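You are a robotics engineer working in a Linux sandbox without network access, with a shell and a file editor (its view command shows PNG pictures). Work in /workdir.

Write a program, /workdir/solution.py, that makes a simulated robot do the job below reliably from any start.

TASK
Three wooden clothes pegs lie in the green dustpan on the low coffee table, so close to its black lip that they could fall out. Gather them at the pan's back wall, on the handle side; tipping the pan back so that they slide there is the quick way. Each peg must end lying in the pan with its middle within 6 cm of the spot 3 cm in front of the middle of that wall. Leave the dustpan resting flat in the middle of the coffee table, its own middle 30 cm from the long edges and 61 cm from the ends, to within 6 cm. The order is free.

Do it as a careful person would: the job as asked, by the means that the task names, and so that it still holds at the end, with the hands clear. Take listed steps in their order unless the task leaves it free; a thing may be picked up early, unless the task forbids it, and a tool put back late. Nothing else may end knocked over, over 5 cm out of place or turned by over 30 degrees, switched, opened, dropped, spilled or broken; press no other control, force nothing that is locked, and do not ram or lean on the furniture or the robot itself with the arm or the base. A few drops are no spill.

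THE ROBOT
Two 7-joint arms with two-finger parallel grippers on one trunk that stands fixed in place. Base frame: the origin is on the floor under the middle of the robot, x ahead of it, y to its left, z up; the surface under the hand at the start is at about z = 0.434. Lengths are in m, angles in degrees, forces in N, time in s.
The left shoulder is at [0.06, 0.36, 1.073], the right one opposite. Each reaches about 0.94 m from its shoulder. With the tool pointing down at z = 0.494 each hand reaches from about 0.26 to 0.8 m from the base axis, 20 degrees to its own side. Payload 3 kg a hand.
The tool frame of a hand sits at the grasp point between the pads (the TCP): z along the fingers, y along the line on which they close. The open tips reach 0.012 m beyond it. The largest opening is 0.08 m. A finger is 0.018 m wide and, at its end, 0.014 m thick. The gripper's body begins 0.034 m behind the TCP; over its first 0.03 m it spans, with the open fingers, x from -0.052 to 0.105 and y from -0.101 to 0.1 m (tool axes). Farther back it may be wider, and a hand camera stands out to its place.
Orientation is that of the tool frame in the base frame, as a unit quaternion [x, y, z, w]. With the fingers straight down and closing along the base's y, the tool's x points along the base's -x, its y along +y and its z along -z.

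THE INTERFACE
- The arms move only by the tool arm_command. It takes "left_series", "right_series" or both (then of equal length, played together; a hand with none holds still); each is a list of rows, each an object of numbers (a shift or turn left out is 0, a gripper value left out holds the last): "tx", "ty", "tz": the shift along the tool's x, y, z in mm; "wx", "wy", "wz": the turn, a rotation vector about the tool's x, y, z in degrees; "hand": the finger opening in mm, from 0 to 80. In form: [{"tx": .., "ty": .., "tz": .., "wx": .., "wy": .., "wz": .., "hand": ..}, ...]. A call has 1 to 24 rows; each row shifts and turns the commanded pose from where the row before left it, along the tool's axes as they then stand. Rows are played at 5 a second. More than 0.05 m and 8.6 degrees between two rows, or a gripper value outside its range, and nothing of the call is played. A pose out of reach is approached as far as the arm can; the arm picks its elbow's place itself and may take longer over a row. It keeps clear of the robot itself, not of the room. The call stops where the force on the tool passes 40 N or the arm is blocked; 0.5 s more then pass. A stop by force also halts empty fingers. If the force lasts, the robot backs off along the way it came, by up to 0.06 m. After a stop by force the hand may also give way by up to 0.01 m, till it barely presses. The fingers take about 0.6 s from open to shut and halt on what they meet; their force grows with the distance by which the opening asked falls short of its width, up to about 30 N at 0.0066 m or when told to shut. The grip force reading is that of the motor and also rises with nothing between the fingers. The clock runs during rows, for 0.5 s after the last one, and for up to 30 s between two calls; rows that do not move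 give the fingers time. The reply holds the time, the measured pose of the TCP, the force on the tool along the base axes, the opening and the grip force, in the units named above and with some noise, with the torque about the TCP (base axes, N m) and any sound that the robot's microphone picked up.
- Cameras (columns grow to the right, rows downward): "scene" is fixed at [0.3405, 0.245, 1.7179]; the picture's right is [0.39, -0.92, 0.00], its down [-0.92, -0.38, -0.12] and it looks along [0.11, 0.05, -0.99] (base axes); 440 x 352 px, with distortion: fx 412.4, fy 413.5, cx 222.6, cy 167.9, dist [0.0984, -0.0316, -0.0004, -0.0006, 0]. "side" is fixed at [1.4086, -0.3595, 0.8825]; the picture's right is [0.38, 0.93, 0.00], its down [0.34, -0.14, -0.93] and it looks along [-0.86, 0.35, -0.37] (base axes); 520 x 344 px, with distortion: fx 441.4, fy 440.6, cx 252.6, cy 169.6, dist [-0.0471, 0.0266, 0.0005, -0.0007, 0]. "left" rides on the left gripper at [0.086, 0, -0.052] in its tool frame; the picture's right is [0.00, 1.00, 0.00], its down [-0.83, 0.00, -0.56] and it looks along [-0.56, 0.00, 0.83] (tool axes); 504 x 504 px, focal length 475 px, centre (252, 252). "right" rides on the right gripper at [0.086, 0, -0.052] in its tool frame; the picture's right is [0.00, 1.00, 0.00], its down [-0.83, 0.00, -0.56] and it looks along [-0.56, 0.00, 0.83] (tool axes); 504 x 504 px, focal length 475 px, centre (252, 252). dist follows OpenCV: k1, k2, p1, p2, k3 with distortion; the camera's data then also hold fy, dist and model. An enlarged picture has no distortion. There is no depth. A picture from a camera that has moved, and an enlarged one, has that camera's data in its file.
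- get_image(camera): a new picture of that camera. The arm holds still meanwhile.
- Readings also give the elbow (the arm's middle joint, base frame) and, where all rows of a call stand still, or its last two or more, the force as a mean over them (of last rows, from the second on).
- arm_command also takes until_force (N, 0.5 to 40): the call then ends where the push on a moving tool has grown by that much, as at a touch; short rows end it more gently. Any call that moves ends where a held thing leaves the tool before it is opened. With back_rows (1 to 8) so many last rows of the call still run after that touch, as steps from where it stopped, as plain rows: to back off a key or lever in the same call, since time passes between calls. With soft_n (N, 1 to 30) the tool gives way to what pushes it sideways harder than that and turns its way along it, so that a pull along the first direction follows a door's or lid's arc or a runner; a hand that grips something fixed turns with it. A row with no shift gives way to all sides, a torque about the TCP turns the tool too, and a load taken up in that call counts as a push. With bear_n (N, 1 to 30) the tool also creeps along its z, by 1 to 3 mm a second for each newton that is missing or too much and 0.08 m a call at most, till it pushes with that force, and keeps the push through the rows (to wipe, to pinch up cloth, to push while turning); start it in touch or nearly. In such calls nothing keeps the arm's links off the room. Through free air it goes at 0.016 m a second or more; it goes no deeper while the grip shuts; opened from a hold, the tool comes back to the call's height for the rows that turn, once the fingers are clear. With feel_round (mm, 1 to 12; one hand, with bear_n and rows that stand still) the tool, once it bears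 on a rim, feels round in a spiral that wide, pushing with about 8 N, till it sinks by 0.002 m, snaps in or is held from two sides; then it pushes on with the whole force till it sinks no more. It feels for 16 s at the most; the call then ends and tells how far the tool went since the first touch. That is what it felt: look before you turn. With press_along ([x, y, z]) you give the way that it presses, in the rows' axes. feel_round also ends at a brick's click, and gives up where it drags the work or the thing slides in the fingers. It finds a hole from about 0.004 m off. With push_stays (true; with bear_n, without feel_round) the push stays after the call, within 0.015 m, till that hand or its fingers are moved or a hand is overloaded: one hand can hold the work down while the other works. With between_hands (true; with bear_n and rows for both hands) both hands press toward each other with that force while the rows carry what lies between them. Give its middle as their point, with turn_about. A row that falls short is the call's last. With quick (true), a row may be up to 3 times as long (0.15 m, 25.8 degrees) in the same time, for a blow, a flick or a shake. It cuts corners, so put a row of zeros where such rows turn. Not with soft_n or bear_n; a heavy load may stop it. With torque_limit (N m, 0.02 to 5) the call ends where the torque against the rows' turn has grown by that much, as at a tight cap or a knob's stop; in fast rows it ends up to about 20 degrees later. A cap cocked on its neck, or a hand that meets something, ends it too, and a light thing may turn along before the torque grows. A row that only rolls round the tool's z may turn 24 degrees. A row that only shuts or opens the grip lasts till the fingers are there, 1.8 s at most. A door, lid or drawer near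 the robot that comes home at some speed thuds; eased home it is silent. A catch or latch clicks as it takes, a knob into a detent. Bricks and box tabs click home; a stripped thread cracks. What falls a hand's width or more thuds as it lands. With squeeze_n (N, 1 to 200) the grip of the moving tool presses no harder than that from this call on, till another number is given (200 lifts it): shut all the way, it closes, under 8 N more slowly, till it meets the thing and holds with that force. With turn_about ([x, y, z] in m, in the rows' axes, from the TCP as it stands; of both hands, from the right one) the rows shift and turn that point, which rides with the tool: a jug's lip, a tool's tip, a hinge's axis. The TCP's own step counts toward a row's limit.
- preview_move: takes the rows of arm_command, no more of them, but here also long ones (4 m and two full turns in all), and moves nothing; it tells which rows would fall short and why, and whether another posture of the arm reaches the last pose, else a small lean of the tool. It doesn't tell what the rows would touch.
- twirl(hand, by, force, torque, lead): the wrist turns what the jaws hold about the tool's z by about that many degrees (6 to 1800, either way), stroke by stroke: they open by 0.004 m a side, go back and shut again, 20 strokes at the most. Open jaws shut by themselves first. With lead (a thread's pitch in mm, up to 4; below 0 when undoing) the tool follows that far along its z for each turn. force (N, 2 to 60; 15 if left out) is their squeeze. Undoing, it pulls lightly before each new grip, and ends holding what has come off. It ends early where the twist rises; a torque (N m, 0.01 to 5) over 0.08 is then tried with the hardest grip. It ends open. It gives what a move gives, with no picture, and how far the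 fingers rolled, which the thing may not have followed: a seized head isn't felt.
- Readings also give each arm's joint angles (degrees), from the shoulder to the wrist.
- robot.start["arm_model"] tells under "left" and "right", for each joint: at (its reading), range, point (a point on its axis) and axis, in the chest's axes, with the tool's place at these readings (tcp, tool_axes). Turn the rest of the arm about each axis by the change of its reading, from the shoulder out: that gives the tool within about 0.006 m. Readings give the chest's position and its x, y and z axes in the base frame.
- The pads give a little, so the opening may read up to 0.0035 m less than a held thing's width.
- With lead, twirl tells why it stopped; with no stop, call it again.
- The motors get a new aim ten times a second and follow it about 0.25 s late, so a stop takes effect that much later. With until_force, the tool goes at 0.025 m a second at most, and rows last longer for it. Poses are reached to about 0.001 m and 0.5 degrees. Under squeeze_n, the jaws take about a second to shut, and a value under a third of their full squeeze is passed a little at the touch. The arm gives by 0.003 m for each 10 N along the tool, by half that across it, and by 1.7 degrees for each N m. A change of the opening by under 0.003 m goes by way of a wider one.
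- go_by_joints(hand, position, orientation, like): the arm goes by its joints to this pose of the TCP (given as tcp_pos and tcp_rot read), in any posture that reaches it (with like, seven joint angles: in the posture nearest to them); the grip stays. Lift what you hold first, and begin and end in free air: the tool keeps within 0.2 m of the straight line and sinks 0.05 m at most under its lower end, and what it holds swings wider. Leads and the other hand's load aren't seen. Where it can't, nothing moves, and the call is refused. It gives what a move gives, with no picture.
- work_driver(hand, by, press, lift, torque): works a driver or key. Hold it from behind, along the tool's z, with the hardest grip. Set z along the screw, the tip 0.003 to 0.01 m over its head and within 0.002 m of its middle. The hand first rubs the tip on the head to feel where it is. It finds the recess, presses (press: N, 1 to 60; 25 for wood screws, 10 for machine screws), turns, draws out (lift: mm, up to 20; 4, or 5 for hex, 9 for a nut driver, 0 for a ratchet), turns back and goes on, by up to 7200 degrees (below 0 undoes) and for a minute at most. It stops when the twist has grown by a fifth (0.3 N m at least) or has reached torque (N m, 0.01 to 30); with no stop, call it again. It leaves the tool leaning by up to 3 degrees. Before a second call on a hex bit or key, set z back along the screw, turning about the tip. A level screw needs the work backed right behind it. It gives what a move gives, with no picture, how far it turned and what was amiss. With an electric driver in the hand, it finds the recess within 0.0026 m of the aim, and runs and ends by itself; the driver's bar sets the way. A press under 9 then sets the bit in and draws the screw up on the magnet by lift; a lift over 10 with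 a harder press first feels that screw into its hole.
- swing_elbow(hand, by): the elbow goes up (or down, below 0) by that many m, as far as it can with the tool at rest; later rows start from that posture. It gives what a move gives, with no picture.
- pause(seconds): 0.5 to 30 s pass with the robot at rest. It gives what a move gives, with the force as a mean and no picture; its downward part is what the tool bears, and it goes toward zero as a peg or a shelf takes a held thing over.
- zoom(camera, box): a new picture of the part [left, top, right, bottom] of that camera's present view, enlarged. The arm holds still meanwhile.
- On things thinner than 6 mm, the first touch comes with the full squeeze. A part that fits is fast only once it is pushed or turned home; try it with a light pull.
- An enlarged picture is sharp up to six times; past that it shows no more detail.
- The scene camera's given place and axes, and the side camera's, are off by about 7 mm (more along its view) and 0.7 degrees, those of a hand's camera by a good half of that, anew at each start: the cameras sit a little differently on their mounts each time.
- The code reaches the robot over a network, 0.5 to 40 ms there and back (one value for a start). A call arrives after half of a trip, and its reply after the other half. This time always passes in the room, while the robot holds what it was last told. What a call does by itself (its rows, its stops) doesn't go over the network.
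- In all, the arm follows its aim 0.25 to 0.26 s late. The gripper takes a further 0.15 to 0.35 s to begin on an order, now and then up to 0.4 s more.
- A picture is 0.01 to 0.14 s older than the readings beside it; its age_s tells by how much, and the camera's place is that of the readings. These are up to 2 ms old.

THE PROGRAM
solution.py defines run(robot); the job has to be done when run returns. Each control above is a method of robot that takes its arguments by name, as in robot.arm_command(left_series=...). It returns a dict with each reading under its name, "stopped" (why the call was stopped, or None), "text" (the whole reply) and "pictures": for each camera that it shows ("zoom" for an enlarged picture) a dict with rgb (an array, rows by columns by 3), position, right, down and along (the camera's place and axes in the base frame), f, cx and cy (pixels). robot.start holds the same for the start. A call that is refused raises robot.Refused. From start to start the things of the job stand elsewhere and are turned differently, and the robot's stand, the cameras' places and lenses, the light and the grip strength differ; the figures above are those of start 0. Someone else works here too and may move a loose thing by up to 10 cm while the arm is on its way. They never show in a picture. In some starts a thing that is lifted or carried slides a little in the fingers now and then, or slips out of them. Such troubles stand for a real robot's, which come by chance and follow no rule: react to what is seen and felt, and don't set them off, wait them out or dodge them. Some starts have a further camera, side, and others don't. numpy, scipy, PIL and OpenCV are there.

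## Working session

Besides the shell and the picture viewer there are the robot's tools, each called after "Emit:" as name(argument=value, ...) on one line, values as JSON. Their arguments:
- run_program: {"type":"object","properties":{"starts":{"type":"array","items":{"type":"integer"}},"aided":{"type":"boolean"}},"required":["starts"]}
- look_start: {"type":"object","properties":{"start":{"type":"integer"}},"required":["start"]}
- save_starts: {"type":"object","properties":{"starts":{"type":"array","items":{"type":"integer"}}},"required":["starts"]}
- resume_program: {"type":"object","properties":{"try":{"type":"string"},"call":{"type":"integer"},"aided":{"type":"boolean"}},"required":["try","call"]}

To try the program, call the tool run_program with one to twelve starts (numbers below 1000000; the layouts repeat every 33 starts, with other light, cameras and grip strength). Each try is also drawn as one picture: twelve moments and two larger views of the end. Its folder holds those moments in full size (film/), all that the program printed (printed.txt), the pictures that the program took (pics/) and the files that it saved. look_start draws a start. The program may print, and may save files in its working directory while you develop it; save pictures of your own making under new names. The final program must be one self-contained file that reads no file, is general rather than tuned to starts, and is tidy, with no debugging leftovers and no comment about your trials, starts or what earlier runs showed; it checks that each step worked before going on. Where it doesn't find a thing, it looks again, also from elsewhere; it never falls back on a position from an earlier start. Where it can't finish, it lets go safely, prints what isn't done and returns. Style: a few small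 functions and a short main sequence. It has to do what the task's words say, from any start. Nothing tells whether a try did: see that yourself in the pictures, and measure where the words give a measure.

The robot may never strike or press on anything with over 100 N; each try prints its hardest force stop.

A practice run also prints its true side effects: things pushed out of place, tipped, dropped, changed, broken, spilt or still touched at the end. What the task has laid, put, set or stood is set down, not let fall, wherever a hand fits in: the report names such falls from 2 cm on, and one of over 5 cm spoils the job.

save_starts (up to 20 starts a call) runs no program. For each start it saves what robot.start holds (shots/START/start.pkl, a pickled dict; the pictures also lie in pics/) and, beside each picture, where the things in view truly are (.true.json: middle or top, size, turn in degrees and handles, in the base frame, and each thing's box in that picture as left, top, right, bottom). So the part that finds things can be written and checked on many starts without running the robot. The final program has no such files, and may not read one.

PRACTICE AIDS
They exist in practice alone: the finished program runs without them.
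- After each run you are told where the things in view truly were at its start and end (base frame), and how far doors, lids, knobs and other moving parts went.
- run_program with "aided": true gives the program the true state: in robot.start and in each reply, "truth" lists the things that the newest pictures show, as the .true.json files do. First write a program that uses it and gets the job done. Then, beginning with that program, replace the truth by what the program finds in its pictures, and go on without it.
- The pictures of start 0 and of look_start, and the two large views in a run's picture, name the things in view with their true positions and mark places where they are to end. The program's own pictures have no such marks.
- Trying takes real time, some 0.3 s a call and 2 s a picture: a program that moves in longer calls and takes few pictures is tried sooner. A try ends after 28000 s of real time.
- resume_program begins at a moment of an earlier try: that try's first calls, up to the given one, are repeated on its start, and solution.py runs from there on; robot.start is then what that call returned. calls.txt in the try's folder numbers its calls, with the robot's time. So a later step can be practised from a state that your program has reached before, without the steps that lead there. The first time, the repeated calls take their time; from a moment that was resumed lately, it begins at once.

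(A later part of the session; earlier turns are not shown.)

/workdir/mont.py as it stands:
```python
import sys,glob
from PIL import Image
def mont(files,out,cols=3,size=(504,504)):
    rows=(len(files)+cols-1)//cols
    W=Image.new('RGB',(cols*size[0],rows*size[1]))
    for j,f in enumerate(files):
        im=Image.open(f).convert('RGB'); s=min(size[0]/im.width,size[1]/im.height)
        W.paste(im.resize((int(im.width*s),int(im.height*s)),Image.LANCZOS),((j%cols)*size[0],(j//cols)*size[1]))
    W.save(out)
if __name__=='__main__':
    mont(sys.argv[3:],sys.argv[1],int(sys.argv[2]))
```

```bash
cd /workdir; grep -v "^right_\|^chest\|^left joints" runs/004_start0/printed.txt | cut -c1-260 | head -40
```

```text
short (np.float64(0.02135462479183378), np.float64(0.16205682887045084)) _contact_force: [-0.1, 0.5, 0.9]
at t 5.3 [0.6607, -0.0012, 0.4993] F [0.4, 0.1, 0.0] T [-0.03, 0.03, -0.01] w 0.08 0.1 [31.6, 98.8, -1.0, 40.3, 1.5, 40.9, 30.5] []
     [([0.588, -0.002, 0.466], 180.0, 0, [0.434, 0.498])] [([0.496, -0.052, 0.443], 88.0), ([0.483, 0.007, 0.443], 90.0), ([0.496, 0.048, 0.443], 92.0)]
grip t 7.0 [0.6611, -0.002, 0.4993] F [0.7, 0.0, 1.9] T [-0.09, 0.0, -0.1] w 0.0216 30.3 [31.6, 99.2, -1.0, 39.6, 1.5, 41.3, 30.6] []
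     [([0.588, -0.002, 0.466], -180.0, 0, [0.434, 0.498])] [([0.496, -0.052, 0.443], 88.0), ([0.483, 0.007, 0.443], 90.0), ([0.496, 0.048, 0.443], 92.0)]
short (np.float64(0.015240906017044578), np.float64(9.886070979600216)) 0.0]
lift t 7.7 [0.6606, -0.0013, 0.4994] F [0.2, -1.4, -0.2] T [0.06, -0.02, 0.09] w 0.0216 29.6 [31.5, 98.7, -1.0, 40.5, 1.6, 40.8, 30.6] []
     [([0.587, -0.001, 0.466], -180.0, 0, [0.434, 0.498])] [([0.495, -0.052, 0.443], 88.0), ([0.482, 0.007, 0.443], 90.0), ([0.496, 0.049, 0.443], 92.0)]
pause t 9.2 [0.6607, -0.0011, 0.4994] F [-0.5, -0.7, 0.1] T [0.13, -0.03, -0.02] w 0.0216 30.3 [31.5, 98.8, -1.0, 40.5, 1.6, 40.9, 30.5] []
     [([0.587, -0.001, 0.466], -180.0, 0, [0.434, 0.498])] [([0.495, -0.051, 0.443], 88.0), ([0.482, 0.007, 0.443], 90.0), ([0.496, 0.049, 0.443], 92.0)]
carry t 11.9 [0.5895, 0.19, 0.4901] F [1.4, -1.8, 7.4] T [-0.1, 0.04, 0.1] w 0.0216 30.5 [15.3, 77.8, 2.0, 87.6, 2.1, 23.9, 14.1] []
     [([0.511, 0.19, 0.475], -180.0, 13, [0.405, 0.546])] [([0.417, 0.139, 0.475], 88.0), ([0.404, 0.198, 0.478], 90.0), ([0.417, 0.239, 0.475], 92.0)]
tilt20 t 13.2 [0.5955, 0.1926, 0.4832] F [-2.9, -0.4, 12.9] T [0.05, 0.11, -0.03] w 0.0216 29.9 [13.2, 83.0, 3.3, 74.5, 2.2, 42.3, 12.1] []
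     [([0.516, 0.192, 0.48], -180.0, 21, [0.389, 0.57])] [([0.454, 0.142, 0.479], 85.0), ([0.443, 0.201, 0.483], 91.0), ([0.458, 0.243, 0.477], 97.0)]
tilt25 t 14.1 [0.5986, 0.1913, 0.4846] F [-0.6, -0.8, 0.4] T [-0.02, -0.22, 0.03] w 0.0217 29.9 [12.7, 85.7, 3.8, 67.7, 2.4, 50.7, 11.7] []
     [([0.518, 0.191, 0.479], 180.0, 19, [0.394, 0.563])] [([0.544, 0.139, 0.445], 90.0), ([0.496, 0.199, 0.461], 89.0), ([0.505, 0.244, 0.458], 108.0)]
tilt30 t 15.1 [0.6021, 0.1914, 0.4982] F [0.0, -1.0, 2.4] T [0.02, -0.06, -0.01] w 0.0217 30.2 [12.1, 87.9, 4.2, 60.3, 2.8, 61.5, 11.6] []
     [([0.523, 0.191, 0.466], -180.0, 0, [0.434, 0.498])] [([0.559, 0.139, 0.442], 90.0), ([0.525, 0.199, 0.442], 89.0), ([0.535, 0.245, 0.442], 109.0)]
tilt35 t 16.2 [0.6003, 0.1907, 0.5022] F [-1.5, -0.2, -2.2] T [0.14, -0.01, 0.0] w 0.022 29.5 [12.0, 91.9, 4.7, 51.7, 3.0, 70.8, 11.4] []
     [([0.521, 0.191, 0.468], 180.0, 1, [0.434, 0.503])] [([0.557, 0.138, 0.445], 90.0), ([0.523, 0.199, 0.445], 89.0), ([0.533, 0.245, 0.445], 109.0)]
tilt40 t 17.1 [0.6035, 0.1909, 0.5121] F [0.0, 0.8, -1.1] T [-0.14, -0.02, 0.04] w 0.022 30.1 [11.9, 98.7, 5.1, 37.1, 3.2, 82.9, 11.4] []
     [([0.524, 0.191, 0.475], -180.0, 3, [0.434, 0.516])] [([0.561, 0.138, 0.453], 90.0), ([0.527, 0.199, 0.452], 89.0), ([0.537, 0.245, 0.452], 109.0)]
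short (np.float64(0.004288589081822946), np.float64(4.7610467683756355)) right_contact_force: [0.1, -0.4, -0.2]
tilt45 t 18.0 [0.6015, 0.1918, 0.5141] F [0.1, -0.2, -1.1] T [0.07, -0.05, -0.02] w 0.022 30.1 [11.8, 98.2, 5.2, 37.9, 3.3, 83.2, 11.3] []
     [([0.522, 0.192, 0.476], -180.0, 4, [0.434, 0.519])] [([0.56, 0.139, 0.455], 90.0), ([0.526, 0.199, 0.453], 89.0), ([0.535, 0.246, 0.454], 109.0)]
level t 21.8 [0.5823, 0.1914, 0.4955] F [-0.7, -0.3, 0.6] T [-0.25, 0.06, 0.01] w 0.022 29.8 [20.3, 75.7, -1.2, 96.3, 8.4, 8.4, 11.8] []
     [([0.508, 0.191, 0.466], -180.0, 0, [0.434, 0.498])] [([0.544, 0.139, 0.442], 90.0), ([0.51, 0.199, 0.442], 89.0), ([0.52, 0.245, 0.442], 109.0)]
STOP stopped in row 1 (left hand): the force on the tool changed by as much as was asked; the commanded pose now lies on the row's line, as far along as the tool got
short (np.float64(0.022518880966868687), np.float64(0.19847820387380002)) , -6.9, 166.5, -3.9, 29.7, -4.0]
stopped in row 1 (left hand): the force on the tool changed by as much as was asked; the commanded pose now lies on the row's line, as far along as the tool got
down t 22.5 [0.5823, 0.1916, 0.4955] F [-0.9, -0.4, -0.4] T [-0.25, 0.04, -0.06] w 0.022 29.4 [20.4, 75.7, -1.3, 96.3, 8.4, 8.3, 11.9] []
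     [([0.508, 0.191, 0.466], -180.0, 0, [0.434, 0.498])] [([0.544, 0.139, 0.442], 90.0), ([0.51, 0.199, 0.442], 90.0), ([0.52, 0.246, 0.442], 110.0)]
open t 24.4 [0.5823, 0.1916, 0.4954] F [0.3, 0.1, 0.5] T [-0.01, -0.02, 0.02] w 0.08 0.0 [20.4, 75.7, -1.3, 96.3, 8.4, 8.3, 11.9] []
     [([0.508, 0.191, 0.466], -180.0, 0, [0.434, 0.498])] [([0.544, 0.139, 0.442], 90.0), ([0.51, 0.199, 0.442], 89.0), ([0.52, 0.246, 0.442], 109.0)]
end t 26.3 [0.4671, 0.1897, 0.6535] F [0.1, -0.7, 0.2] T [-0.01, 0.02, 0.03] w 0.08 0.1 [24.7, 43.5, 0.2, 137.4, 10.8, -0.9, 14.1] []
     [([0.508, 0.191, 0.466], -180.0, 0, [0.434, 0.498])] [([0.544, 0.139, 0.442], 90.0), ([0.51, 0.199, 0.442], 89.0), ([0.52, 0.246, 0.442], 109.0)]
```

View /workdir/runs/004_start0/film.png

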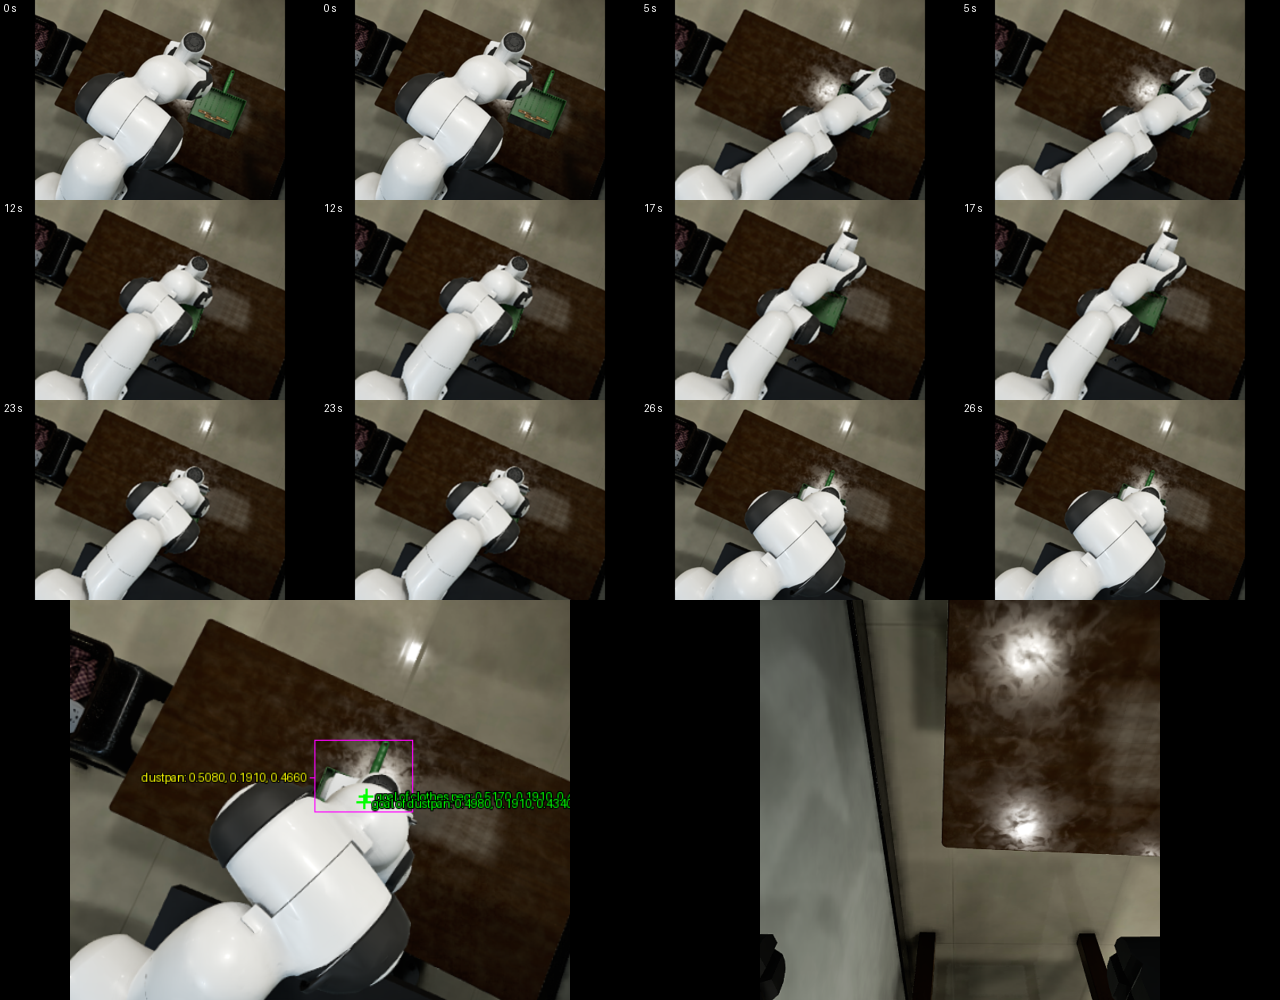

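```bash
cd /workdir; cat > solution.py <<'E'
import numpy as np
from scipy.spatial.transform import Rotation as Rot
TZ=0.434
DOWN=Rot.from_quat([0,1,0,0])
def rz(a): return Rot.from_euler('z',a,degrees=True)
def ry(a): return Rot.from_euler('y',a,degrees=True)
SIDE={'left':1,'right':-1}
class Bot:
    def __init__(s,robot): s.robot=robot; s.r=robot.start
    def pose(s,h): return np.array(s.r[h+'_tcp_pos']),Rot.from_quat(s.r[h+'_tcp_rot'])
    def rows(s,h,way,step=0.04,turn=8):
        p0,R0=s.pose(h); rows=[]
        for p,R in way:
            rv=(R0.inv()*R).as_rotvec()
            n=int(max(np.linalg.norm(p-p0)/step,np.degrees(np.linalg.norm(rv))/turn))+1
            for i in range(n):
                Ri=R0*Rot.from_rotvec(rv*i/n)
                t=Ri.inv().apply((p-p0)/n)*1000; w=np.degrees(rv/n)
                rows.append(dict(tx=t[0],ty=t[1],tz=t[2],wx=w[0],wy=w[1],wz=w[2]))
            p0,R0=p,R
        return rows
    def can(s,h,way):
        t=s.robot.preview_move(**{h+'_series':s.rows(h,way,9,360)})['text']
        print('  preview',h,t[:150])
        return 'fall short' not in t
    def move(s,h,way,step=0.04,turn=8,**k):
        rows=s.rows(h,way,step,turn)
        for i in range(0,len(rows),24):
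            s.r=s.robot.arm_command(**{h+'_series':rows[i:i+24]},**k)
            if s.r['stopped']: print('STOP',s.r['stopped'][:150]);break
        p,R=s.pose(h); e=np.linalg.norm(p-way[-1][0]),np.degrees((R.inv()*way[-1][1]).magnitude())
        if e[0]>0.005 or e[1]>2: print('short',np.round(e,3))
    def grip(s,h,w,**k):
        s.r=s.robot.arm_command(**{h+'_series':[dict(hand=w)]*3},**k)
def state(r):
    t=r['truth']
    pan=[x for x in t if x['name']=='dustpan' and 'centre' in x][0]
    T=rz(pan['yaw']+180)*ry(pan['tilt'])
    o=np.array(pan['centre'])+T.apply([0.039,0,-0.032])
    pegs=[(np.round(T.inv().apply(np.array(x['centre'])-o)*1000).astype(int).tolist(),round((x['yaw']-pan['yaw'])%180)) for x in t if x['name']=='clothes peg']
    return o,(pan['yaw']+360)%360-180,pan['tilt'],pegs
def show(b,h,tag):
    r=b.r; o,yaw,tilt,pegs=state(r)
    print(tag,r['t'],r[h+'_tcp_pos'],'F',r[h+'_contact_force'],'T',r[h+'_wrist_torque'],'w',r[h+'_grip_width'],[l for l in r['text'].split('\n') if 'sound' in l or 'hear' in l],'| pan',np.round(o,3),yaw,tilt,pegs,[round(float(np.hypot(p[0]+30,p[1])),1) for p,_ in pegs])
def held(o,yaw,tilt,clear,GR):
    T=rz(yaw)*ry(tilt)
    low=min(T.apply(q)[2] for q in [(0.003,0,0),(0.133,0,0.045)])
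    return np.array([o[0],o[1],TZ])+T.apply([0.028,0,0.044])+[0,0,clear-low],T*GR
def run(robot):
    b=Bot(robot); t=b.r['truth']
    tab=np.array([x for x in t if x['name']=='coffee table'][0]['top'])
    for h in SIDE: b.move(h,[(np.array([0.42,0.36*SIDE[h],0.85]),DOWN)])
    o,yaw,_,_=state(b.r)
    def plans():
        for turn in (0,-30,30,-60,60,-90,90):
            for h in SIDE:
                for lean in (-15,):
                    GR=ry(lean)*(DOWN if abs(yaw)<100 else rz(180)*DOWN)
                    goal=tab+rz(yaw+turn).apply([0.05,0,0])
                    p,R=held(o,yaw,0,0,GR)
                    if b.can(h,[(p+[0,0,.1],R),(p,R),held(o,yaw,8,0.01,GR),held(goal,yaw+turn,8,0.01,GR),held(goal,yaw+turn,30,0.01,GR),held(goal,yaw+turn,0,-0.01,GR)]):
                        return h,GR,goal,yaw+turn
    h,GR,goal,yaw2=plans()
    print(h,yaw2)
    p,R=held(o,yaw,0,0,GR)
    b.move(h,[(p+[0,0,0.1],R)]); show(b,h,'above')
    o,yaw,_,_=state(b.r)
    p,R=held(o,yaw,0,0,GR)
    b.move(h,[(p+[0,0,0.06],R),(p,R)],0.02); show(b,h,'at')
    b.grip(h,0); show(b,h,'grip'); robot.get_image(camera=h)
    b.move(h,[held(o,yaw,8,0.015,GR)],0.005,2); show(b,h,'lift')
    b.r=robot.pause(seconds=1); show(b,h,'pause')
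    b.move(h,[held(goal,yaw2,8,0.015,GR)],0.015,4); show(b,h,'carry')
    for a in (16,20,24,28,32):
        b.move(h,[held(goal,yaw2,a,0.01,GR)],0.01,2); show(b,h,f'tilt{a}')
    robot.get_image(camera=h);robot.get_image(camera='side')
    b.move(h,[held(goal,yaw2,a,0.008,GR) for a in (20,10,0)],0.01,3); show(b,h,'level')
    b.move(h,[held(goal,yaw2,0,-0.005,GR)],0.003,until_force=3); show(b,h,'down')
    b.grip(h,80); show(b,h,'open')
    p,R=b.pose(h)
    b.move(h,[(p+[0,0,0.15],R)]); show(b,h,'end')
E
```

```text
(no output)
```

Emit:
run_program(starts=[1,2,13,4], aided=true)

```text
start 1: the program ran to its end; ended at 30 s after 24 calls; force stops 0; side effects: none; picture: runs/005_start1/film.png
truly, at the start (base frame, m): clothes peg middle [0.475, -0.15, 0.443], turned 88.0 degrees; dustpan top [0.529, -0.1, 0.439], turned -180.0 degrees; clothes peg middle [0.462, -0.091, 0.443], turned 90.0 degrees; clothes peg middle [0.475, -0.05, 0.443], turned 92.0 degrees; dustpan middle [0.567, -0.1, 0.466], turned -180.0 degrees; coffee table top [0.448, 0.141, 0.434], turned 87.0 degrees
truly, at the end (base frame, m): clothes peg middle [0.455, 0.069, 0.442], turned 60.0 degrees; dustpan middle [0.453, 0.138, 0.466], turned 150.0 degrees; coffee table top [0.448, 0.141, 0.434], turned 87.0 degrees
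-144, 8, 9], 90), ([-131, 50, 9], 92)] [113.1, 114.3, 112.7]
pause 13.8 [0.6394, -0.0999, 0.4894] F [-0.3, 0.3, -3.5] T [0.0, -0.28, 0.01] w 0.0218 [] | pan [ 0.601 -0.1    0.449] 0.0 9 [([-131, -50, 9], 87), ([-144, 9, 9], 90), ([-130, 50, 10], 92)] [112.7, 114.4, 111.8]
carry 17.5 [0.5212, 0.0985, 0.4885] F [-1.0, -0.2, -2.2] T [-0.17, -0.27, 0.02] w 0.0218 [] | pan [0.487 0.118 0.448] -29.0 9 [([-130, -51, 9], 88), ([-143, 8, 8], 90), ([-129, 51, 9], 92)] [112.3, 113.3, 111.4]
tilt16 18.8 [0.5247, 0.0968, 0.4818] F [0.3, 0.4, -3.1] T [-0.22, -0.26, -0.01] w 0.0218 [] | pan [0.488 0.118 0.447] -31.0 16 [([-124, -52, 10], 88), ([-136, 8, 9], 90), ([-123, 50, 10], 93)] [107.4, 106.3, 105.6]
tilt20 19.9 [0.5269, 0.0965, 0.4787] F [-0.4, 0.5, -3.1] T [-0.13, -0.28, 0.0] w 0.0218 [] | pan [0.487 0.12  0.447] -30.0 21 [([-93, -51, 8], 83), ([-94, 8, 9], 77), ([-2, 49, 9], 90)] [81.1, 64.5, 56.4]
tilt24 20.9 [0.5276, 0.0933, 0.4854] F [0.5, -0.4, -2.9] T [-0.19, -0.2, -0.02] w 0.0218 [] | pan [0.487 0.117 0.457] -30.0 24 [([-30, -58, 9], 84), ([-43, 9, 8], 36), ([-4, 50, 8], 90)] [58.0, 15.8, 56.4]
tilt28 21.9 [0.5317, 0.093, 0.4921] F [0.5, -0.6, -2.7] T [-0.1, -0.25, 0.0] w 0.0218 [] | pan [0.489 0.117 0.467] -30.0 28 [([-3, -59, 8], 90), ([-42, 9, 9], 37), ([-4, 50, 8], 90)] [64.9, 15.0, 56.4]
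tilt32 23.0 [0.5318, 0.0919, 0.499] F [0.9, -0.7, -2.9] T [-0.12, -0.27, -0.01] w 0.0218 [] | pan [0.488 0.118 0.477] -30.0 32 [([-3, -59, 8], 90), ([-42, 8, 9], 38), ([-3, 49, 8], 90)] [64.9, 14.4, 55.9]
level 25.9 [0.5151, 0.1025, 0.4857] F [-0.4, 0.2, -3.1] T [-0.13, -0.23, 0.02] w 0.0218 [] | pan [0.488 0.118 0.441] -30.0 0 [([-4, -59, 8], 90), ([-42, 9, 8], 33), ([-3, 50, 8], 90)] [64.5, 15.0, 56.8]
STOP stopped in row 4 (right hand): the force on the tool changed by as much as was asked; the commanded pose now lies on the row's line, as far along as t
short [0.007 0.252]
down 27.3 [0.5151, 0.1023, 0.4798] F [-0.7, 0.9, -3.7] T [-0.17, -0.27, -0.01] w 0.0218 [] | pan [0.488 0.118 0.434] -30.0 0 [([-4, -59, 8], 90), ([-42, 7, 9], 34), ([-4, 49, 9], 90)] [64.5, 13.9, 55.5]
open 29.1 [0.515, 0.1025, 0.4793] F [-0.4, -0.5, -0.8] T [-0.01, 0.0, 0.02] w 0.0798 [] | pan [0.487 0.118 0.434] -30.0 0 [([-3, -59, 8], 90), ([-41, 8, 8], 34), ([-3, 50, 8], 90)] [64.9, 13.6, 56.8]
end 30.4 [0.5167, 0.1039, 0.6275] F [-0.2, 0.3, -0.3] T [0.01, 0.06, -0.02] w 0.0798 [] | pan [0.487 0.118 0.434] -30.0 0 [([-3, -59, 8], 90), ([-41, 8, 8], 34), ([-3, 50, 8], 90)] [64.9, 13.6, 56.8]

start 2: the program ran to its end; ended at 31 s after 21 calls; force stops 0; side effects: none; picture: runs/005_start2/film.png
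truly, at the start (base frame, m): clothes peg middle [0.51, -0.198, 0.443], turned 133.0 degrees; dustpan top [0.513, -0.124, 0.439], turned -135.0 degrees; clothes peg middle [0.459, -0.165, 0.443], turned 135.0 degrees; clothes peg middle [0.439, -0.126, 0.443], turned 137.0 degrees; dustpan middle [0.539, -0.097, 0.466], turned -135.0 degrees; coffee table top [0.429, 0.134, 0.434], turned 132.0 degrees
truly, at the end (base frame, m): clothes peg middle [0.503, 0.125, 0.442], turned 135.0 degrees; clothes peg middle [0.45, 0.161, 0.442], turned 135.0 degrees; clothes peg middle [0.426, 0.202, 0.442], turned 135.0 degrees; dustpan middle [0.437, 0.141, 0.466], turned -135.0 degrees; coffee table top [0.429, 0.134, 0.434], turned 132.0 degrees
8), ([-144, 8, 10], 90), ([-131, 49, 11], 92)] [113.6, 114.3, 112.3]
pause 14.0 [0.5906, -0.0455, 0.4889] F [0.2, 0.2, -2.3] T [0.23, -0.25, 0.05] w 0.0217 [] | pan [ 0.567 -0.069  0.448] 45.0 7 [([-131, -52, 11], 88), ([-144, 8, 10], 90), ([-130, 49, 10], 92)] [113.6, 114.3, 111.4]
carry 18.1 [0.4888, 0.1928, 0.4909] F [-0.2, -0.2, -3.0] T [0.21, -0.16, -0.01] w 0.0217 [] | pan [0.465 0.169 0.45 ] 45.0 7 [([-130, -51, 9], 88), ([-144, 8, 9], 90), ([-130, 49, 9], 92)] [112.3, 114.3, 111.4]
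tilt16 19.4 [0.4923, 0.1972, 0.4786] F [-0.4, 0.4, -2.8] T [0.25, -0.21, 0.01] w 0.0217 [] | pan [0.465 0.17  0.443] 45.0 14 [([-130, -49, 10], 88), ([-143, 10, 10], 90), ([-130, 51, 10], 92)] [111.4, 113.4, 112.3]
tilt20 20.5 [0.4928, 0.1993, 0.479] F [-1.0, 0.4, -2.8] T [0.21, -0.2, -0.03] w 0.0217 [] | pan [0.464 0.17  0.446] 45.0 18 [([-114, -50, 9], 84), ([-117, 9, 9], 81), ([-100, 51, 9], 92)] [97.8, 87.5, 86.6]
tilt24 21.6 [0.4958, 0.1997, 0.4858] F [0.7, 0.7, -2.8] T [0.15, -0.17, -0.02] w 0.0217 [] | pan [0.466 0.169 0.455] 45.0 22 [([-14, -54, 9], 72), ([-19, 6, 9], 88), ([-4, 51, 9], 90)] [56.3, 12.5, 57.2]
tilt28 22.7 [0.4957, 0.2015, 0.492] F [-0.2, 0.2, -2.3] T [0.21, -0.22, 0.02] w 0.0217 [] | pan [0.464 0.17  0.465] 45.0 26 [([-4, -58, 8], 90), ([-15, 5, 8], 90), ([-3, 52, 7], 90)] [63.6, 15.8, 58.6]
tilt32 23.6 [0.4974, 0.2033, 0.4995] F [0.0, 0.1, -3.2] T [0.19, -0.19, -0.03] w 0.0217 [] | pan [0.465 0.17  0.475] 45.0 30 [([-2, -57, 9], 90), ([-16, 6, 9], 90), ([-3, 51, 9], 90)] [63.5, 15.2, 57.7]
level 26.7 [0.484, 0.1894, 0.4862] F [0.6, 0.1, -1.1] T [-0.1, 0.4, 0.02] w 0.0217 [] | pan [0.463 0.169 0.439] 45.0 2 [([-1, -58, 10], 90), ([-13, 5, 10], 90), ([-1, 50, 10], 90)] [64.8, 17.7, 57.8]
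STOP stopped in row 5 (left hand): the force on the tool changed by as much as was asked; the commanded pose now lies on the row's line, as far along as th
short [0.005 0.318]
down 28.2 [0.4845, 0.1889, 0.4783] F [-2.3, -1.0, -2.0] T [0.18, -0.39, 0.02] w 0.0217 [] | pan [0.465 0.169 0.434] 45.0 0 [([-3, -57, 8], 90), ([-16, 5, 8], 90), ([-4, 51, 8], 90)] [63.1, 14.9, 57.2]
open 30.1 [0.485, 0.1886, 0.4783] F [0.3, -0.3, 0.1] T [0.01, 0.02, 0.02] w 0.0801 [] | pan [0.465 0.169 0.434] 45.0 0 [([-4, -58, 8], 90), ([-16, 5, 8], 90), ([-4, 51, 8], 90)] [63.6, 14.9, 57.2]
end 31.4 [0.4873, 0.1885, 0.6264] F [-0.2, -0.4, -0.5] T [0.01, 0.01, -0.01] w 0.0801 [] | pan [0.465 0.169 0.434] 45.0 0 [([-4, -58, 8], 90), ([-16, 5, 8], 90), ([-4, 51, 8], 90)] [63.6, 14.9, 57.2]

start 13: the program ran to its end; ended at 32 s after 21 calls; force stops 0; side effects: none; picture: runs/005_start13/film.png
truly, at the start (base frame, m): clothes peg middle [0.615, 0.15, 0.443], turned -92.0 degrees; dustpan top [0.561, 0.1, 0.439], turned 0.0 degrees; clothes peg middle [0.628, 0.091, 0.443], turned -90.0 degrees; clothes peg middle [0.615, 0.05, 0.443], turned -88.0 degrees; dustpan middle [0.523, 0.1, 0.466], turned 0.0 degrees; coffee table top [0.452, -0.141, 0.434], turned -93.0 degrees
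truly, at the end (base frame, m): clothes peg middle [0.406, -0.093, 0.442], turned -90.0 degrees; dustpan top [0.479, -0.143, 0.439], turned 0.0 degrees; clothes peg middle [0.418, -0.149, 0.442], turned -90.0 degrees; clothes peg middle [0.406, -0.196, 0.442], turned -90.0 degrees; dustpan middle [0.442, -0.142, 0.466], turned 0.0 degrees; coffee table top [0.452, -0.141, 0.434], turned -93.0 degrees
-131, 51, 10], 92)] [113.6, 115.4, 113.1]
pause 13.6 [0.4502, 0.0999, 0.4903] F [-0.9, -0.3, -3.0] T [-0.03, 0.27, -0.01] w 0.0217 [] | pan [0.485 0.1   0.452] -180.0 9 [([-131, -50, 8], 87), ([-144, 9, 9], 90), ([-130, 51, 8], 92)] [112.7, 114.4, 112.3]
carry 17.5 [0.3672, -0.1408, 0.4877] F [-0.5, 0.1, -3.2] T [0.0, 0.32, -0.02] w 0.0217 [] | pan [ 0.402 -0.141  0.45 ] -180.0 8 [([-132, -50, 10], 87), ([-145, 9, 10], 90), ([-131, 51, 10], 92)] [113.6, 115.4, 113.1]
tilt16 18.9 [0.363, -0.1419, 0.4798] F [-0.9, 0.3, -1.9] T [-0.03, 0.27, 0.05] w 0.0217 [] | pan [ 0.403 -0.142  0.446] -180.0 16 [([-126, -51, 10], 88), ([-139, 8, 10], 90), ([-107, 50, 9], 97)] [108.7, 109.3, 91.8]
tilt20 20.0 [0.3609, -0.1406, 0.4789] F [-0.1, -0.3, -2.1] T [0.02, 0.3, 0.02] w 0.0217 [] | pan [ 0.403 -0.141  0.45 ] -180.0 20 [([-100, -50, 10], 84), ([-107, 9, 9], 86), ([-3, 53, 8], 90)] [86.0, 77.5, 59.5]
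tilt24 21.2 [0.3593, -0.1407, 0.4861] F [0.3, -0.1, -2.8] T [0.01, 0.29, 0.02] w 0.0217 [] | pan [ 0.403 -0.141  0.46 ] -180.0 24 [([-3, -50, 8], 90), ([-33, 8, 8], 78), ([-3, 53, 8], 90)] [56.8, 8.5, 59.5]
tilt28 22.5 [0.3565, -0.1406, 0.4919] F [-0.6, -0.1, -2.7] T [-0.01, 0.32, 0.0] w 0.0217 [] | pan [ 0.403 -0.141  0.468] -180.0 28 [([-3, -50, 8], 90), ([-15, 6, 8], 90), ([-3, 53, 8], 90)] [56.8, 16.2, 59.5]
tilt32 24.0 [0.3538, -0.1419, 0.5002] F [0.2, 0.6, -3.0] T [0.03, 0.27, 0.01] w 0.0217 [] | pan [ 0.401 -0.142  0.479] -180.0 32 [([-3, -50, 8], 90), ([-16, 7, 8], 90), ([-3, 53, 8], 90)] [56.8, 15.7, 59.5]
level 27.0 [0.3756, -0.1392, 0.4856] F [-0.1, 0.7, -2.6] T [0.02, 0.31, 0.01] w 0.0217 [] | pan [ 0.405 -0.139  0.443] -180.0 0 [([-3, -49, 9], 90), ([-15, 7, 9], 90), ([-3, 54, 9], 90)] [55.9, 16.6, 60.4]
STOP stopped in row 5 (left hand): the force on the tool changed by as much as was asked; the commanded pose now lies on the row's line, as far along as th
down 28.6 [0.3722, -0.1422, 0.4764] F [-0.4, 0.1, -2.6] T [0.0, 0.25, 0.01] w 0.0217 [] | pan [ 0.402 -0.142  0.434] -180.0 0 [([-3, -50, 8], 90), ([-15, 7, 8], 90), ([-3, 53, 8], 90)] [56.8, 16.6, 59.5]
open 30.5 [0.3735, -0.1419, 0.4761] F [1.0, -0.4, 0.3] T [0.01, -0.02, 0.01] w 0.0801 [] | pan [ 0.403 -0.142  0.434] -180.0 0 [([-3, -49, 8], 90), ([-15, 7, 8], 90), ([-3, 54, 8], 90)] [55.9, 16.6, 60.4]
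end 31.9 [0.3714, -0.1416, 0.6241] F [0.5, -0.3, -0.2] T [0.03, 0.01, -0.01] w 0.0801 [] | pan [ 0.403 -0.142  0.434] -180.0 0 [([-3, -49, 8], 90), ([-15, 7, 8], 90), ([-3, 54, 8], 90)] [55.9, 16.6, 60.4]

start 4: the program ran to its end; ended at 31 s after 28 calls; force stops 0; side effects: none; picture: runs/005_start4/film.png
truly, at the start (base frame, m): clothes peg middle [0.446, -0.152, 0.443], turned 88.0 degrees; dustpan top [0.5, -0.102, 0.439], turned -180.0 degrees; clothes peg middle [0.433, -0.093, 0.443], turned 90.0 degrees; clothes peg middle [0.446, -0.052, 0.443], turned 92.0 degrees; dustpan middle [0.538, -0.102, 0.466], turned -180.0 degrees; coffee table top [0.448, 0.191, 0.434], turned 87.0 degrees
truly, at the end (base frame, m): clothes peg middle [0.362, 0.234, 0.443], turned 29.0 degrees; dustpan top [0.434, 0.214, 0.439], turned 120.0 degrees; clothes peg middle [0.404, 0.276, 0.443], turned 31.0 degrees; clothes peg middle [0.446, 0.286, 0.443], turned 33.0 degrees; dustpan middle [0.453, 0.181, 0.466], turned 120.0 degrees
 111.4, 110.0]
pause 13.6 [0.6109, -0.102, 0.4893] F [0.3, 0.3, -0.4] T [-0.25, 0.08, 0.09] w 0.0219 [] | pan [ 0.581 -0.102  0.44 ] 0.0 3 [([-128, -50, 0], 87), ([-141, 8, -1], 90), ([-127, 50, 0], 92)] [110.0, 111.3, 109.1]
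carry 17.5 [0.4903, 0.1186, 0.4886] F [0.5, -0.6, -1.2] T [0.0, 0.14, -0.07] w 0.0219 [] | pan [0.475 0.144 0.44 ] -60.0 2 [([-128, -53, 3], 88), ([-143, 5, 1], 91), ([-130, 46, 2], 93)] [111.4, 113.1, 110.1]
tilt16 19.1 [0.4922, 0.1138, 0.4805] F [-0.6, -0.1, -1.1] T [0.11, -0.12, 0.09] w 0.0219 [] | pan [0.479 0.138 0.435] -60.0 0 [([-131, -52, 9], 88), ([-145, 6, 9], 90), ([-133, 47, 9], 92)] [113.6, 115.2, 113.2]
tilt20 20.2 [0.4929, 0.1123, 0.4789] F [-0.5, 0.5, -2.2] T [-0.2, -0.05, -0.01] w 0.0219 [] | pan [0.479 0.137 0.434] -60.0 0 [([-130, -52, 9], 88), ([-144, 5, 9], 90), ([-132, 47, 9], 93)] [112.7, 114.1, 112.3]
tilt24 21.2 [0.4949, 0.1101, 0.4866] F [-0.2, 2.0, -2.0] T [-0.25, -0.09, 0.03] w 0.0219 [] | pan [0.48  0.135 0.438] -60.0 2 [([-129, -51, 4], 89), ([-143, 6, 3], 91), ([-131, 48, 4], 93)] [111.4, 113.2, 111.8]
tilt28 22.3 [0.4972, 0.1082, 0.4924] F [0.4, -0.3, -2.7] T [-0.21, -0.13, 0.03] w 0.022 [] | pan [0.483 0.134 0.441] -60.0 3 [([-127, -52, 0], 89), ([-142, 5, -1], 91), ([-130, 46, 0], 93)] [110.1, 112.1, 110.1]
tilt32 23.3 [0.4956, 0.1075, 0.4992] F [-0.1, -1.1, -2.2] T [-0.14, 0.09, 0.03] w 0.022 [] | pan [0.481 0.134 0.445] -60.0 5 [([-125, -52, -6], 89), ([-140, 4, -8], 91), ([-127, 46, -6], 93)] [108.3, 110.1, 107.4]
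level 26.4 [0.4875, 0.1232, 0.4852] F [0.8, -0.1, -0.6] T [0.2, -0.11, -0.1] w 0.022 [] | pan [0.473 0.149 0.438] -60.0 2 [([-130, -52, 3], 89), ([-144, 6, 2], 90), ([-131, 47, 3], 92)] [112.7, 114.2, 111.4]
STOP stopped in row 4 (right hand): the force on the tool changed by as much as was asked; the commanded pose now lies on the row's line, as far along as t
short [0.006 0.394]
down 27.8 [0.4872, 0.1231, 0.4785] F [-0.8, -0.3, 0.9] T [0.08, -0.02, -0.11] w 0.022 [] | pan [0.473 0.148 0.434] -60.0 0 [([-131, -52, 9], 89), ([-146, 5, 9], 90), ([-133, 47, 9], 92)] [113.6, 116.1, 113.2]
open 29.5 [0.4875, 0.1223, 0.4785] F [0.3, 0.2, 0.4] T [-0.02, 0.0, 0.0] w 0.0799 [] | pan [0.473 0.147 0.434] -60.0 0 [([-130, -52, 9], 89), ([-146, 5, 9], 91), ([-133, 46, 9], 93)] [112.7, 116.1, 112.8]
end 31.0 [0.4866, 0.122, 0.6283] F [0.8, -1.0, 0.0] T [0.01, 0.03, 0.01] w 0.0799 [] | pan [0.473 0.147 0.434] -60.0 0 [([-130, -52, 9], 89), ([-146, 5, 9], 91), ([-133, 46, 9], 93)] [112.7, 116.1, 112.8]
```

```bash
cd /workdir; cut -c1-200 runs/005_start4/printed.txt | head -16; for s in 1 2 13; do grep "^at\|^grip\|^lift" runs/005_start$s/printed.txt | cut -c1-150; done; ls runs/005_start4/pics; python3 mont.py pics/m.png 3 $(ls runs/005_start4/pics/*.png | grep -v /000_) $(ls runs/005_start1/pics/*.png | grep -v /000_)
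```

```text
  preview left left hand would fall short: row 2, 3 (row 2: joint 2 at its end (1 is at the shoulder); short by 0.012 m and 0.0 degrees; another posture of the arm r
  preview right right hand would fall short: row 4, 5, 6 (row 4: joint 2 at its end (1 is at the shoulder); short by 0.042 m and 0.0 degrees; no clear posture reaches
  preview left left hand would fall short: row 2, 3 (row 2: joint 2 at its end (1 is at the shoulder); short by 0.012 m and 0.0 degrees; another posture of the arm r
  preview right right hand would fall short: row 6 (row 6: joint 2 at its end (1 is at the shoulder); short by 0.008 m and 7.0 degrees; no clear posture reaches the l
  preview left left hand would fall short: row 2, 3 (row 2: joint 2 at its end (1 is at the shoulder); short by 0.012 m and 0.0 degrees; another posture of the arm r
  preview right right hand would fall short: row 4, 5, 6 (row 4: joint 2 at its end (1 is at the shoulder); short by 0.077 m and 6.0 degrees; no clear posture reaches
  preview left left hand would fall short: row 2, 3 (row 2: joint 2 at its end (1 is at the shoulder); short by 0.012 m and 0.0 degrees; another posture of the arm r
  preview right every row is in reach
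right -60.0
above 6.9 [0.6037, -0.1029, 0.5783] F [0.5, 0.2, 0.7] T [0.02, 0.01, 0.02] w 0.0799 [] | pan [ 0.577 -0.102  0.434] 0.0 0 [([-131, -50, 9], 88), ([-144, 9, 9], 90), ([-131, 50, 9], 92)] [112.7, 114.4,
at 8.8 [0.6058, -0.1009, 0.4783] F [0.4, -1.1, 0.6] T [0.01, 0.02, 0.02] w 0.0799 [] | pan [ 0.577 -0.102  0.434] 0.0 0 [([-131, -50, 9], 88), ([-144, 9, 9], 90), ([-131, 50, 9], 92)] [112.7, 114.4, 1
grip 10.8 [0.6054, -0.1012, 0.4781] F [-0.9, -0.2, 0.4] T [-0.15, -0.26, 0.01] w 0.0221 [] | pan [ 0.577 -0.101  0.434] 0.0 0 [([-131, -51, 9], 88), ([-144, 8, 9], 90), ([-131, 49, 9], 92)] [113.1, 11
lift 12.1 [0.611, -0.1018, 0.4889] F [-0.6, -0.2, -2.9] T [-0.03, -0.24, 0.03] w 0.022 [] | pan [ 0.581 -0.102  0.439] 0.0 3 [([-129, -50, 1], 87), ([-141, 9, 0], 90), ([-128, 50, 1], 92)] [110.9, 111
pause 13.6 [0.6109, -0.102, 0.4893] F [0.3, 0.3, -0.4] T [-0.25, 0.08, 0.09] w 0.0219 [] | pan [ 0.581 -0.102  0.44 ] 0.0 3 [([-128, -50, 0], 87), ([-141, 8, -1], 90), ([-127, 50, 0], 92)] [110.0, 111
carry 17.5 [0.4903, 0.1186, 0.4886] F [0.5, -0.6, -1.2] T [0.0, 0.14, -0.07] w 0.0219 [] | pan [0.475 0.144 0.44 ] -60.0 2 [([-128, -53, 3], 88), ([-143, 5, 1], 91), ([-130, 46, 2], 93)] [111.4, 113.1
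tilt16 19.1 [0.4922, 0.1138, 0.4805] F [-0.6, -0.1, -1.1] T [0.11, -0.12, 0.09] w 0.0219 [] | pan [0.479 0.138 0.435] -60.0 0 [([-131, -52, 9], 88), ([-145, 6, 9], 90), ([-133, 47, 9], 92)] [113.6, 11
at 8.9 [0.6377, -0.0989, 0.4796] F [-0.6, 1.3, 0.2] T [-0.01, -0.02, -0.02] w 0.08 [] | pan [ 0.606 -0.1    0.434] 0.0 0 [([-131, -50, 9], 88), ([-144
grip 10.7 [0.6379, -0.099, 0.4795] F [-0.6, -0.7, 5.9] T [0.14, 0.39, -0.1] w 0.0218 [] | pan [ 0.606 -0.099  0.434] 0.0 0 [([-131, -51, 9], 88), ([-1
lift 12.2 [0.6389, -0.0994, 0.4893] F [-0.2, 0.8, -2.0] T [0.02, -0.27, 0.01] w 0.0218 [] | pan [ 0.601 -0.1    0.448] 0.0 9 [([-131, -51, 9], 88), ([
at 9.3 [0.5871, -0.0486, 0.4783] F [0.0, -1.3, 0.1] T [0.05, 0.04, 0.0] w 0.0803 [] | pan [ 0.567 -0.069  0.434] 45.0 0 [([-131, -51, 9], 88), ([-144,
grip 11.0 [0.5869, -0.0487, 0.4781] F [-0.1, 0.1, -0.8] T [0.02, 0.04, 0.06] w 0.0217 [] | pan [ 0.567 -0.069  0.434] 45.0 0 [([-131, -51, 9], 88), ([
lift 12.5 [0.5907, -0.0455, 0.4898] F [-0.7, 0.2, -2.9] T [0.22, -0.26, 0.03] w 0.0217 [] | pan [ 0.567 -0.069  0.449] 45.0 7 [([-131, -52, 11], 88), 
at 8.7 [0.4549, 0.0995, 0.4762] F [0.2, 0.0, -0.2] T [0.02, 0.02, 0.02] w 0.08 [] | pan [0.484 0.1   0.434] -180.0 0 [([-131, -50, 9], 88), ([-144, 9,
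grip 10.6 [0.4549, 0.0995, 0.4762] F [0.1, 0.7, -0.2] T [-0.03, 0.27, 0.0] w 0.0217 [] | pan [0.484 0.1   0.434] -180.0 0 [([-131, -50, 9], 88), ([-14
lift 12.1 [0.4501, 0.1001, 0.491] F [-0.1, -0.9, -3.1] T [-0.01, 0.32, -0.03] w 0.0217 [] | pan [0.485 0.1   0.453] -180.0 8 [([-132, -50, 10], 87), (
000_left.json
000_left.png
000_right.json
000_right.png
000_scene.json
000_scene.png
000_side.json
000_side.png
015_right.json
015_right.png
027_right.json
027_right.png
028_side.json
028_side.png
```

View /workdir/pics/m.png

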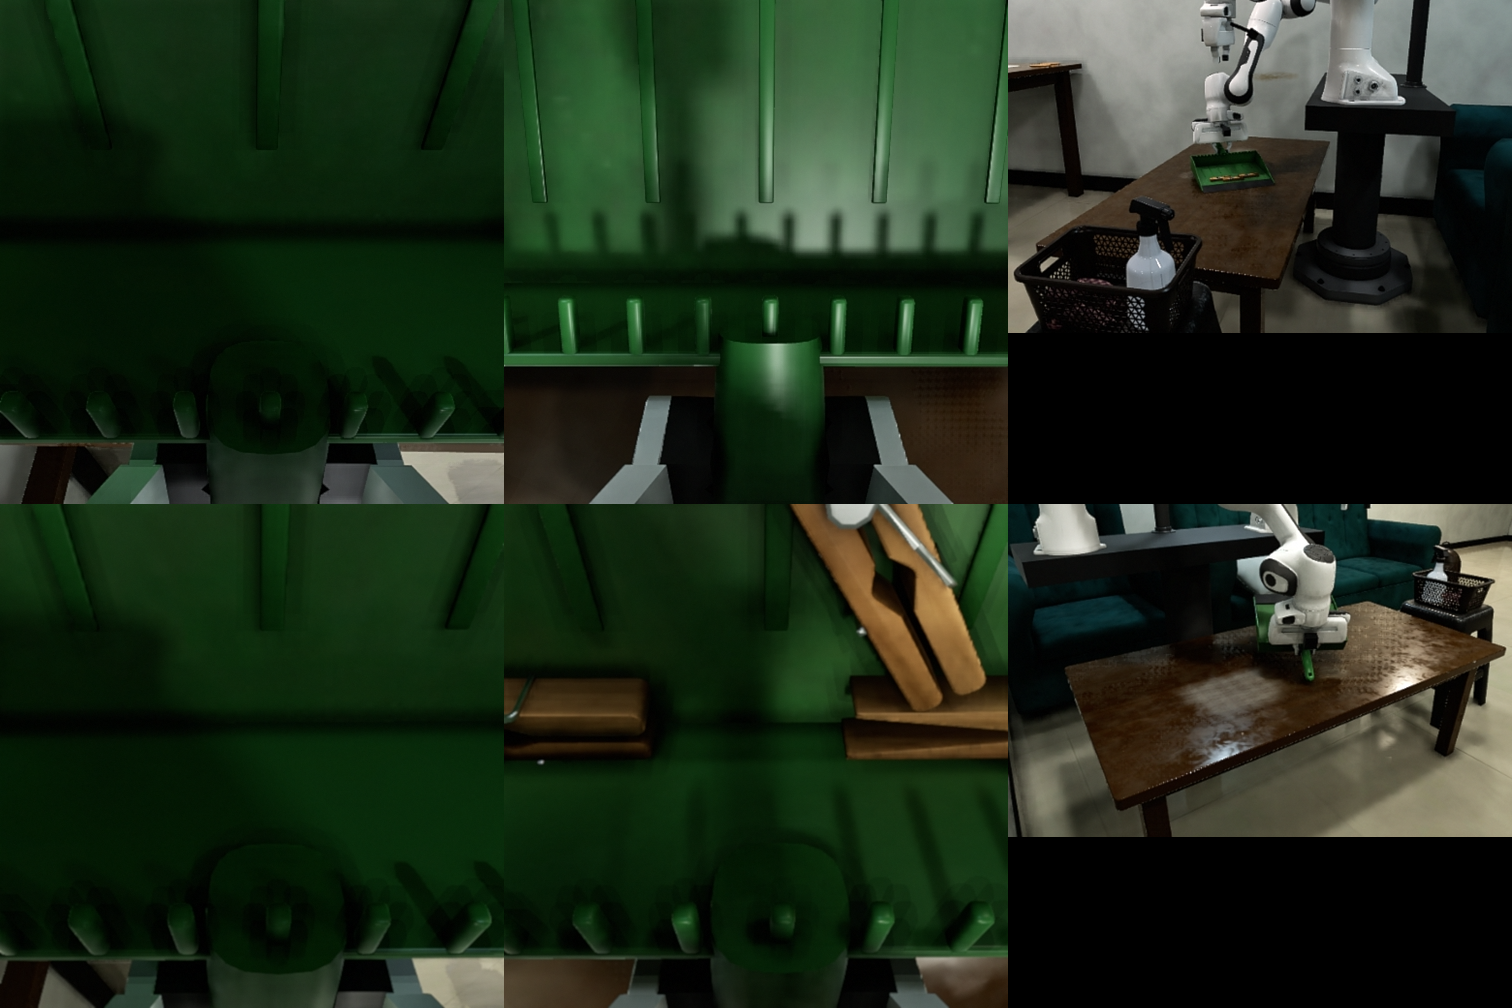

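```bash
cd /workdir; cp solution.py lib_aided.py; python3 - <<'E'
s=open('lib_aided.py').read()
s=s[:s.index('def held(')]
open('lib_aided.py','w').write(s)
open('solution.py','w').write(s+'''
def held(o,yaw,tilt,clear,GR,G):
    T=rz(yaw)*ry(tilt)
    low=min(T.apply(q)[2] for q in [(0.003,0,0),(0.133,0,0.045)])
    return np.array([o[0],o[1],TZ])+T.apply(G)+[0,0,clear-low],T*GR
def run(robot):
    b=Bot(robot); h='right'
    b.move('left',[(np.array([0.42,0.36,0.85]),DOWN)])
    robot.zoom(camera='right',box=[380,370,504,504])
    for lean,u,z in [(-15,.028,.044),(0,.028,.045),(-6,.028,.045),(0,.016,.044),(0,.016,.036),(0,.016,.028),(0,.03,.028),(-15,.022,.036),(-25,.028,.036),(15,.02,.036),(30,.02,.04),(0,.06,.049),(0,.028,.051)]:
        GR=ry(lean)*DOWN; G=[u,0,z]
        o,yaw,_,_=state(b.r)
        p,R=held(o,yaw,0,0,GR,G)
        print('--- lean',lean,G)
        b.move(h,[(p-R.apply([0,0,0.06]),R)])
        b.move(h,[(p,R)],0.015,until_force=5)
        b.grip(h,0); print('   force',b.r[h+'_gripper_force'],b.r[h+'_grip_width'],b.r[h+'_contact_force'],np.round(state(b.r)[0]-o,3))
        b.move(h,[held(o,yaw,8,0.012,GR,G)],0.005,2)
        b.r=robot.pause(seconds=3); show(b,h,'pause')
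        robot.get_image(camera=h)
        b.move(h,[held(o,yaw,0,0.001,GR,G)],0.005,2)
        b.grip(h,50)
        b.move(h,[(p-R.apply([0,0,0.06]),R)])
''')
E
```

```text
(no output)
```

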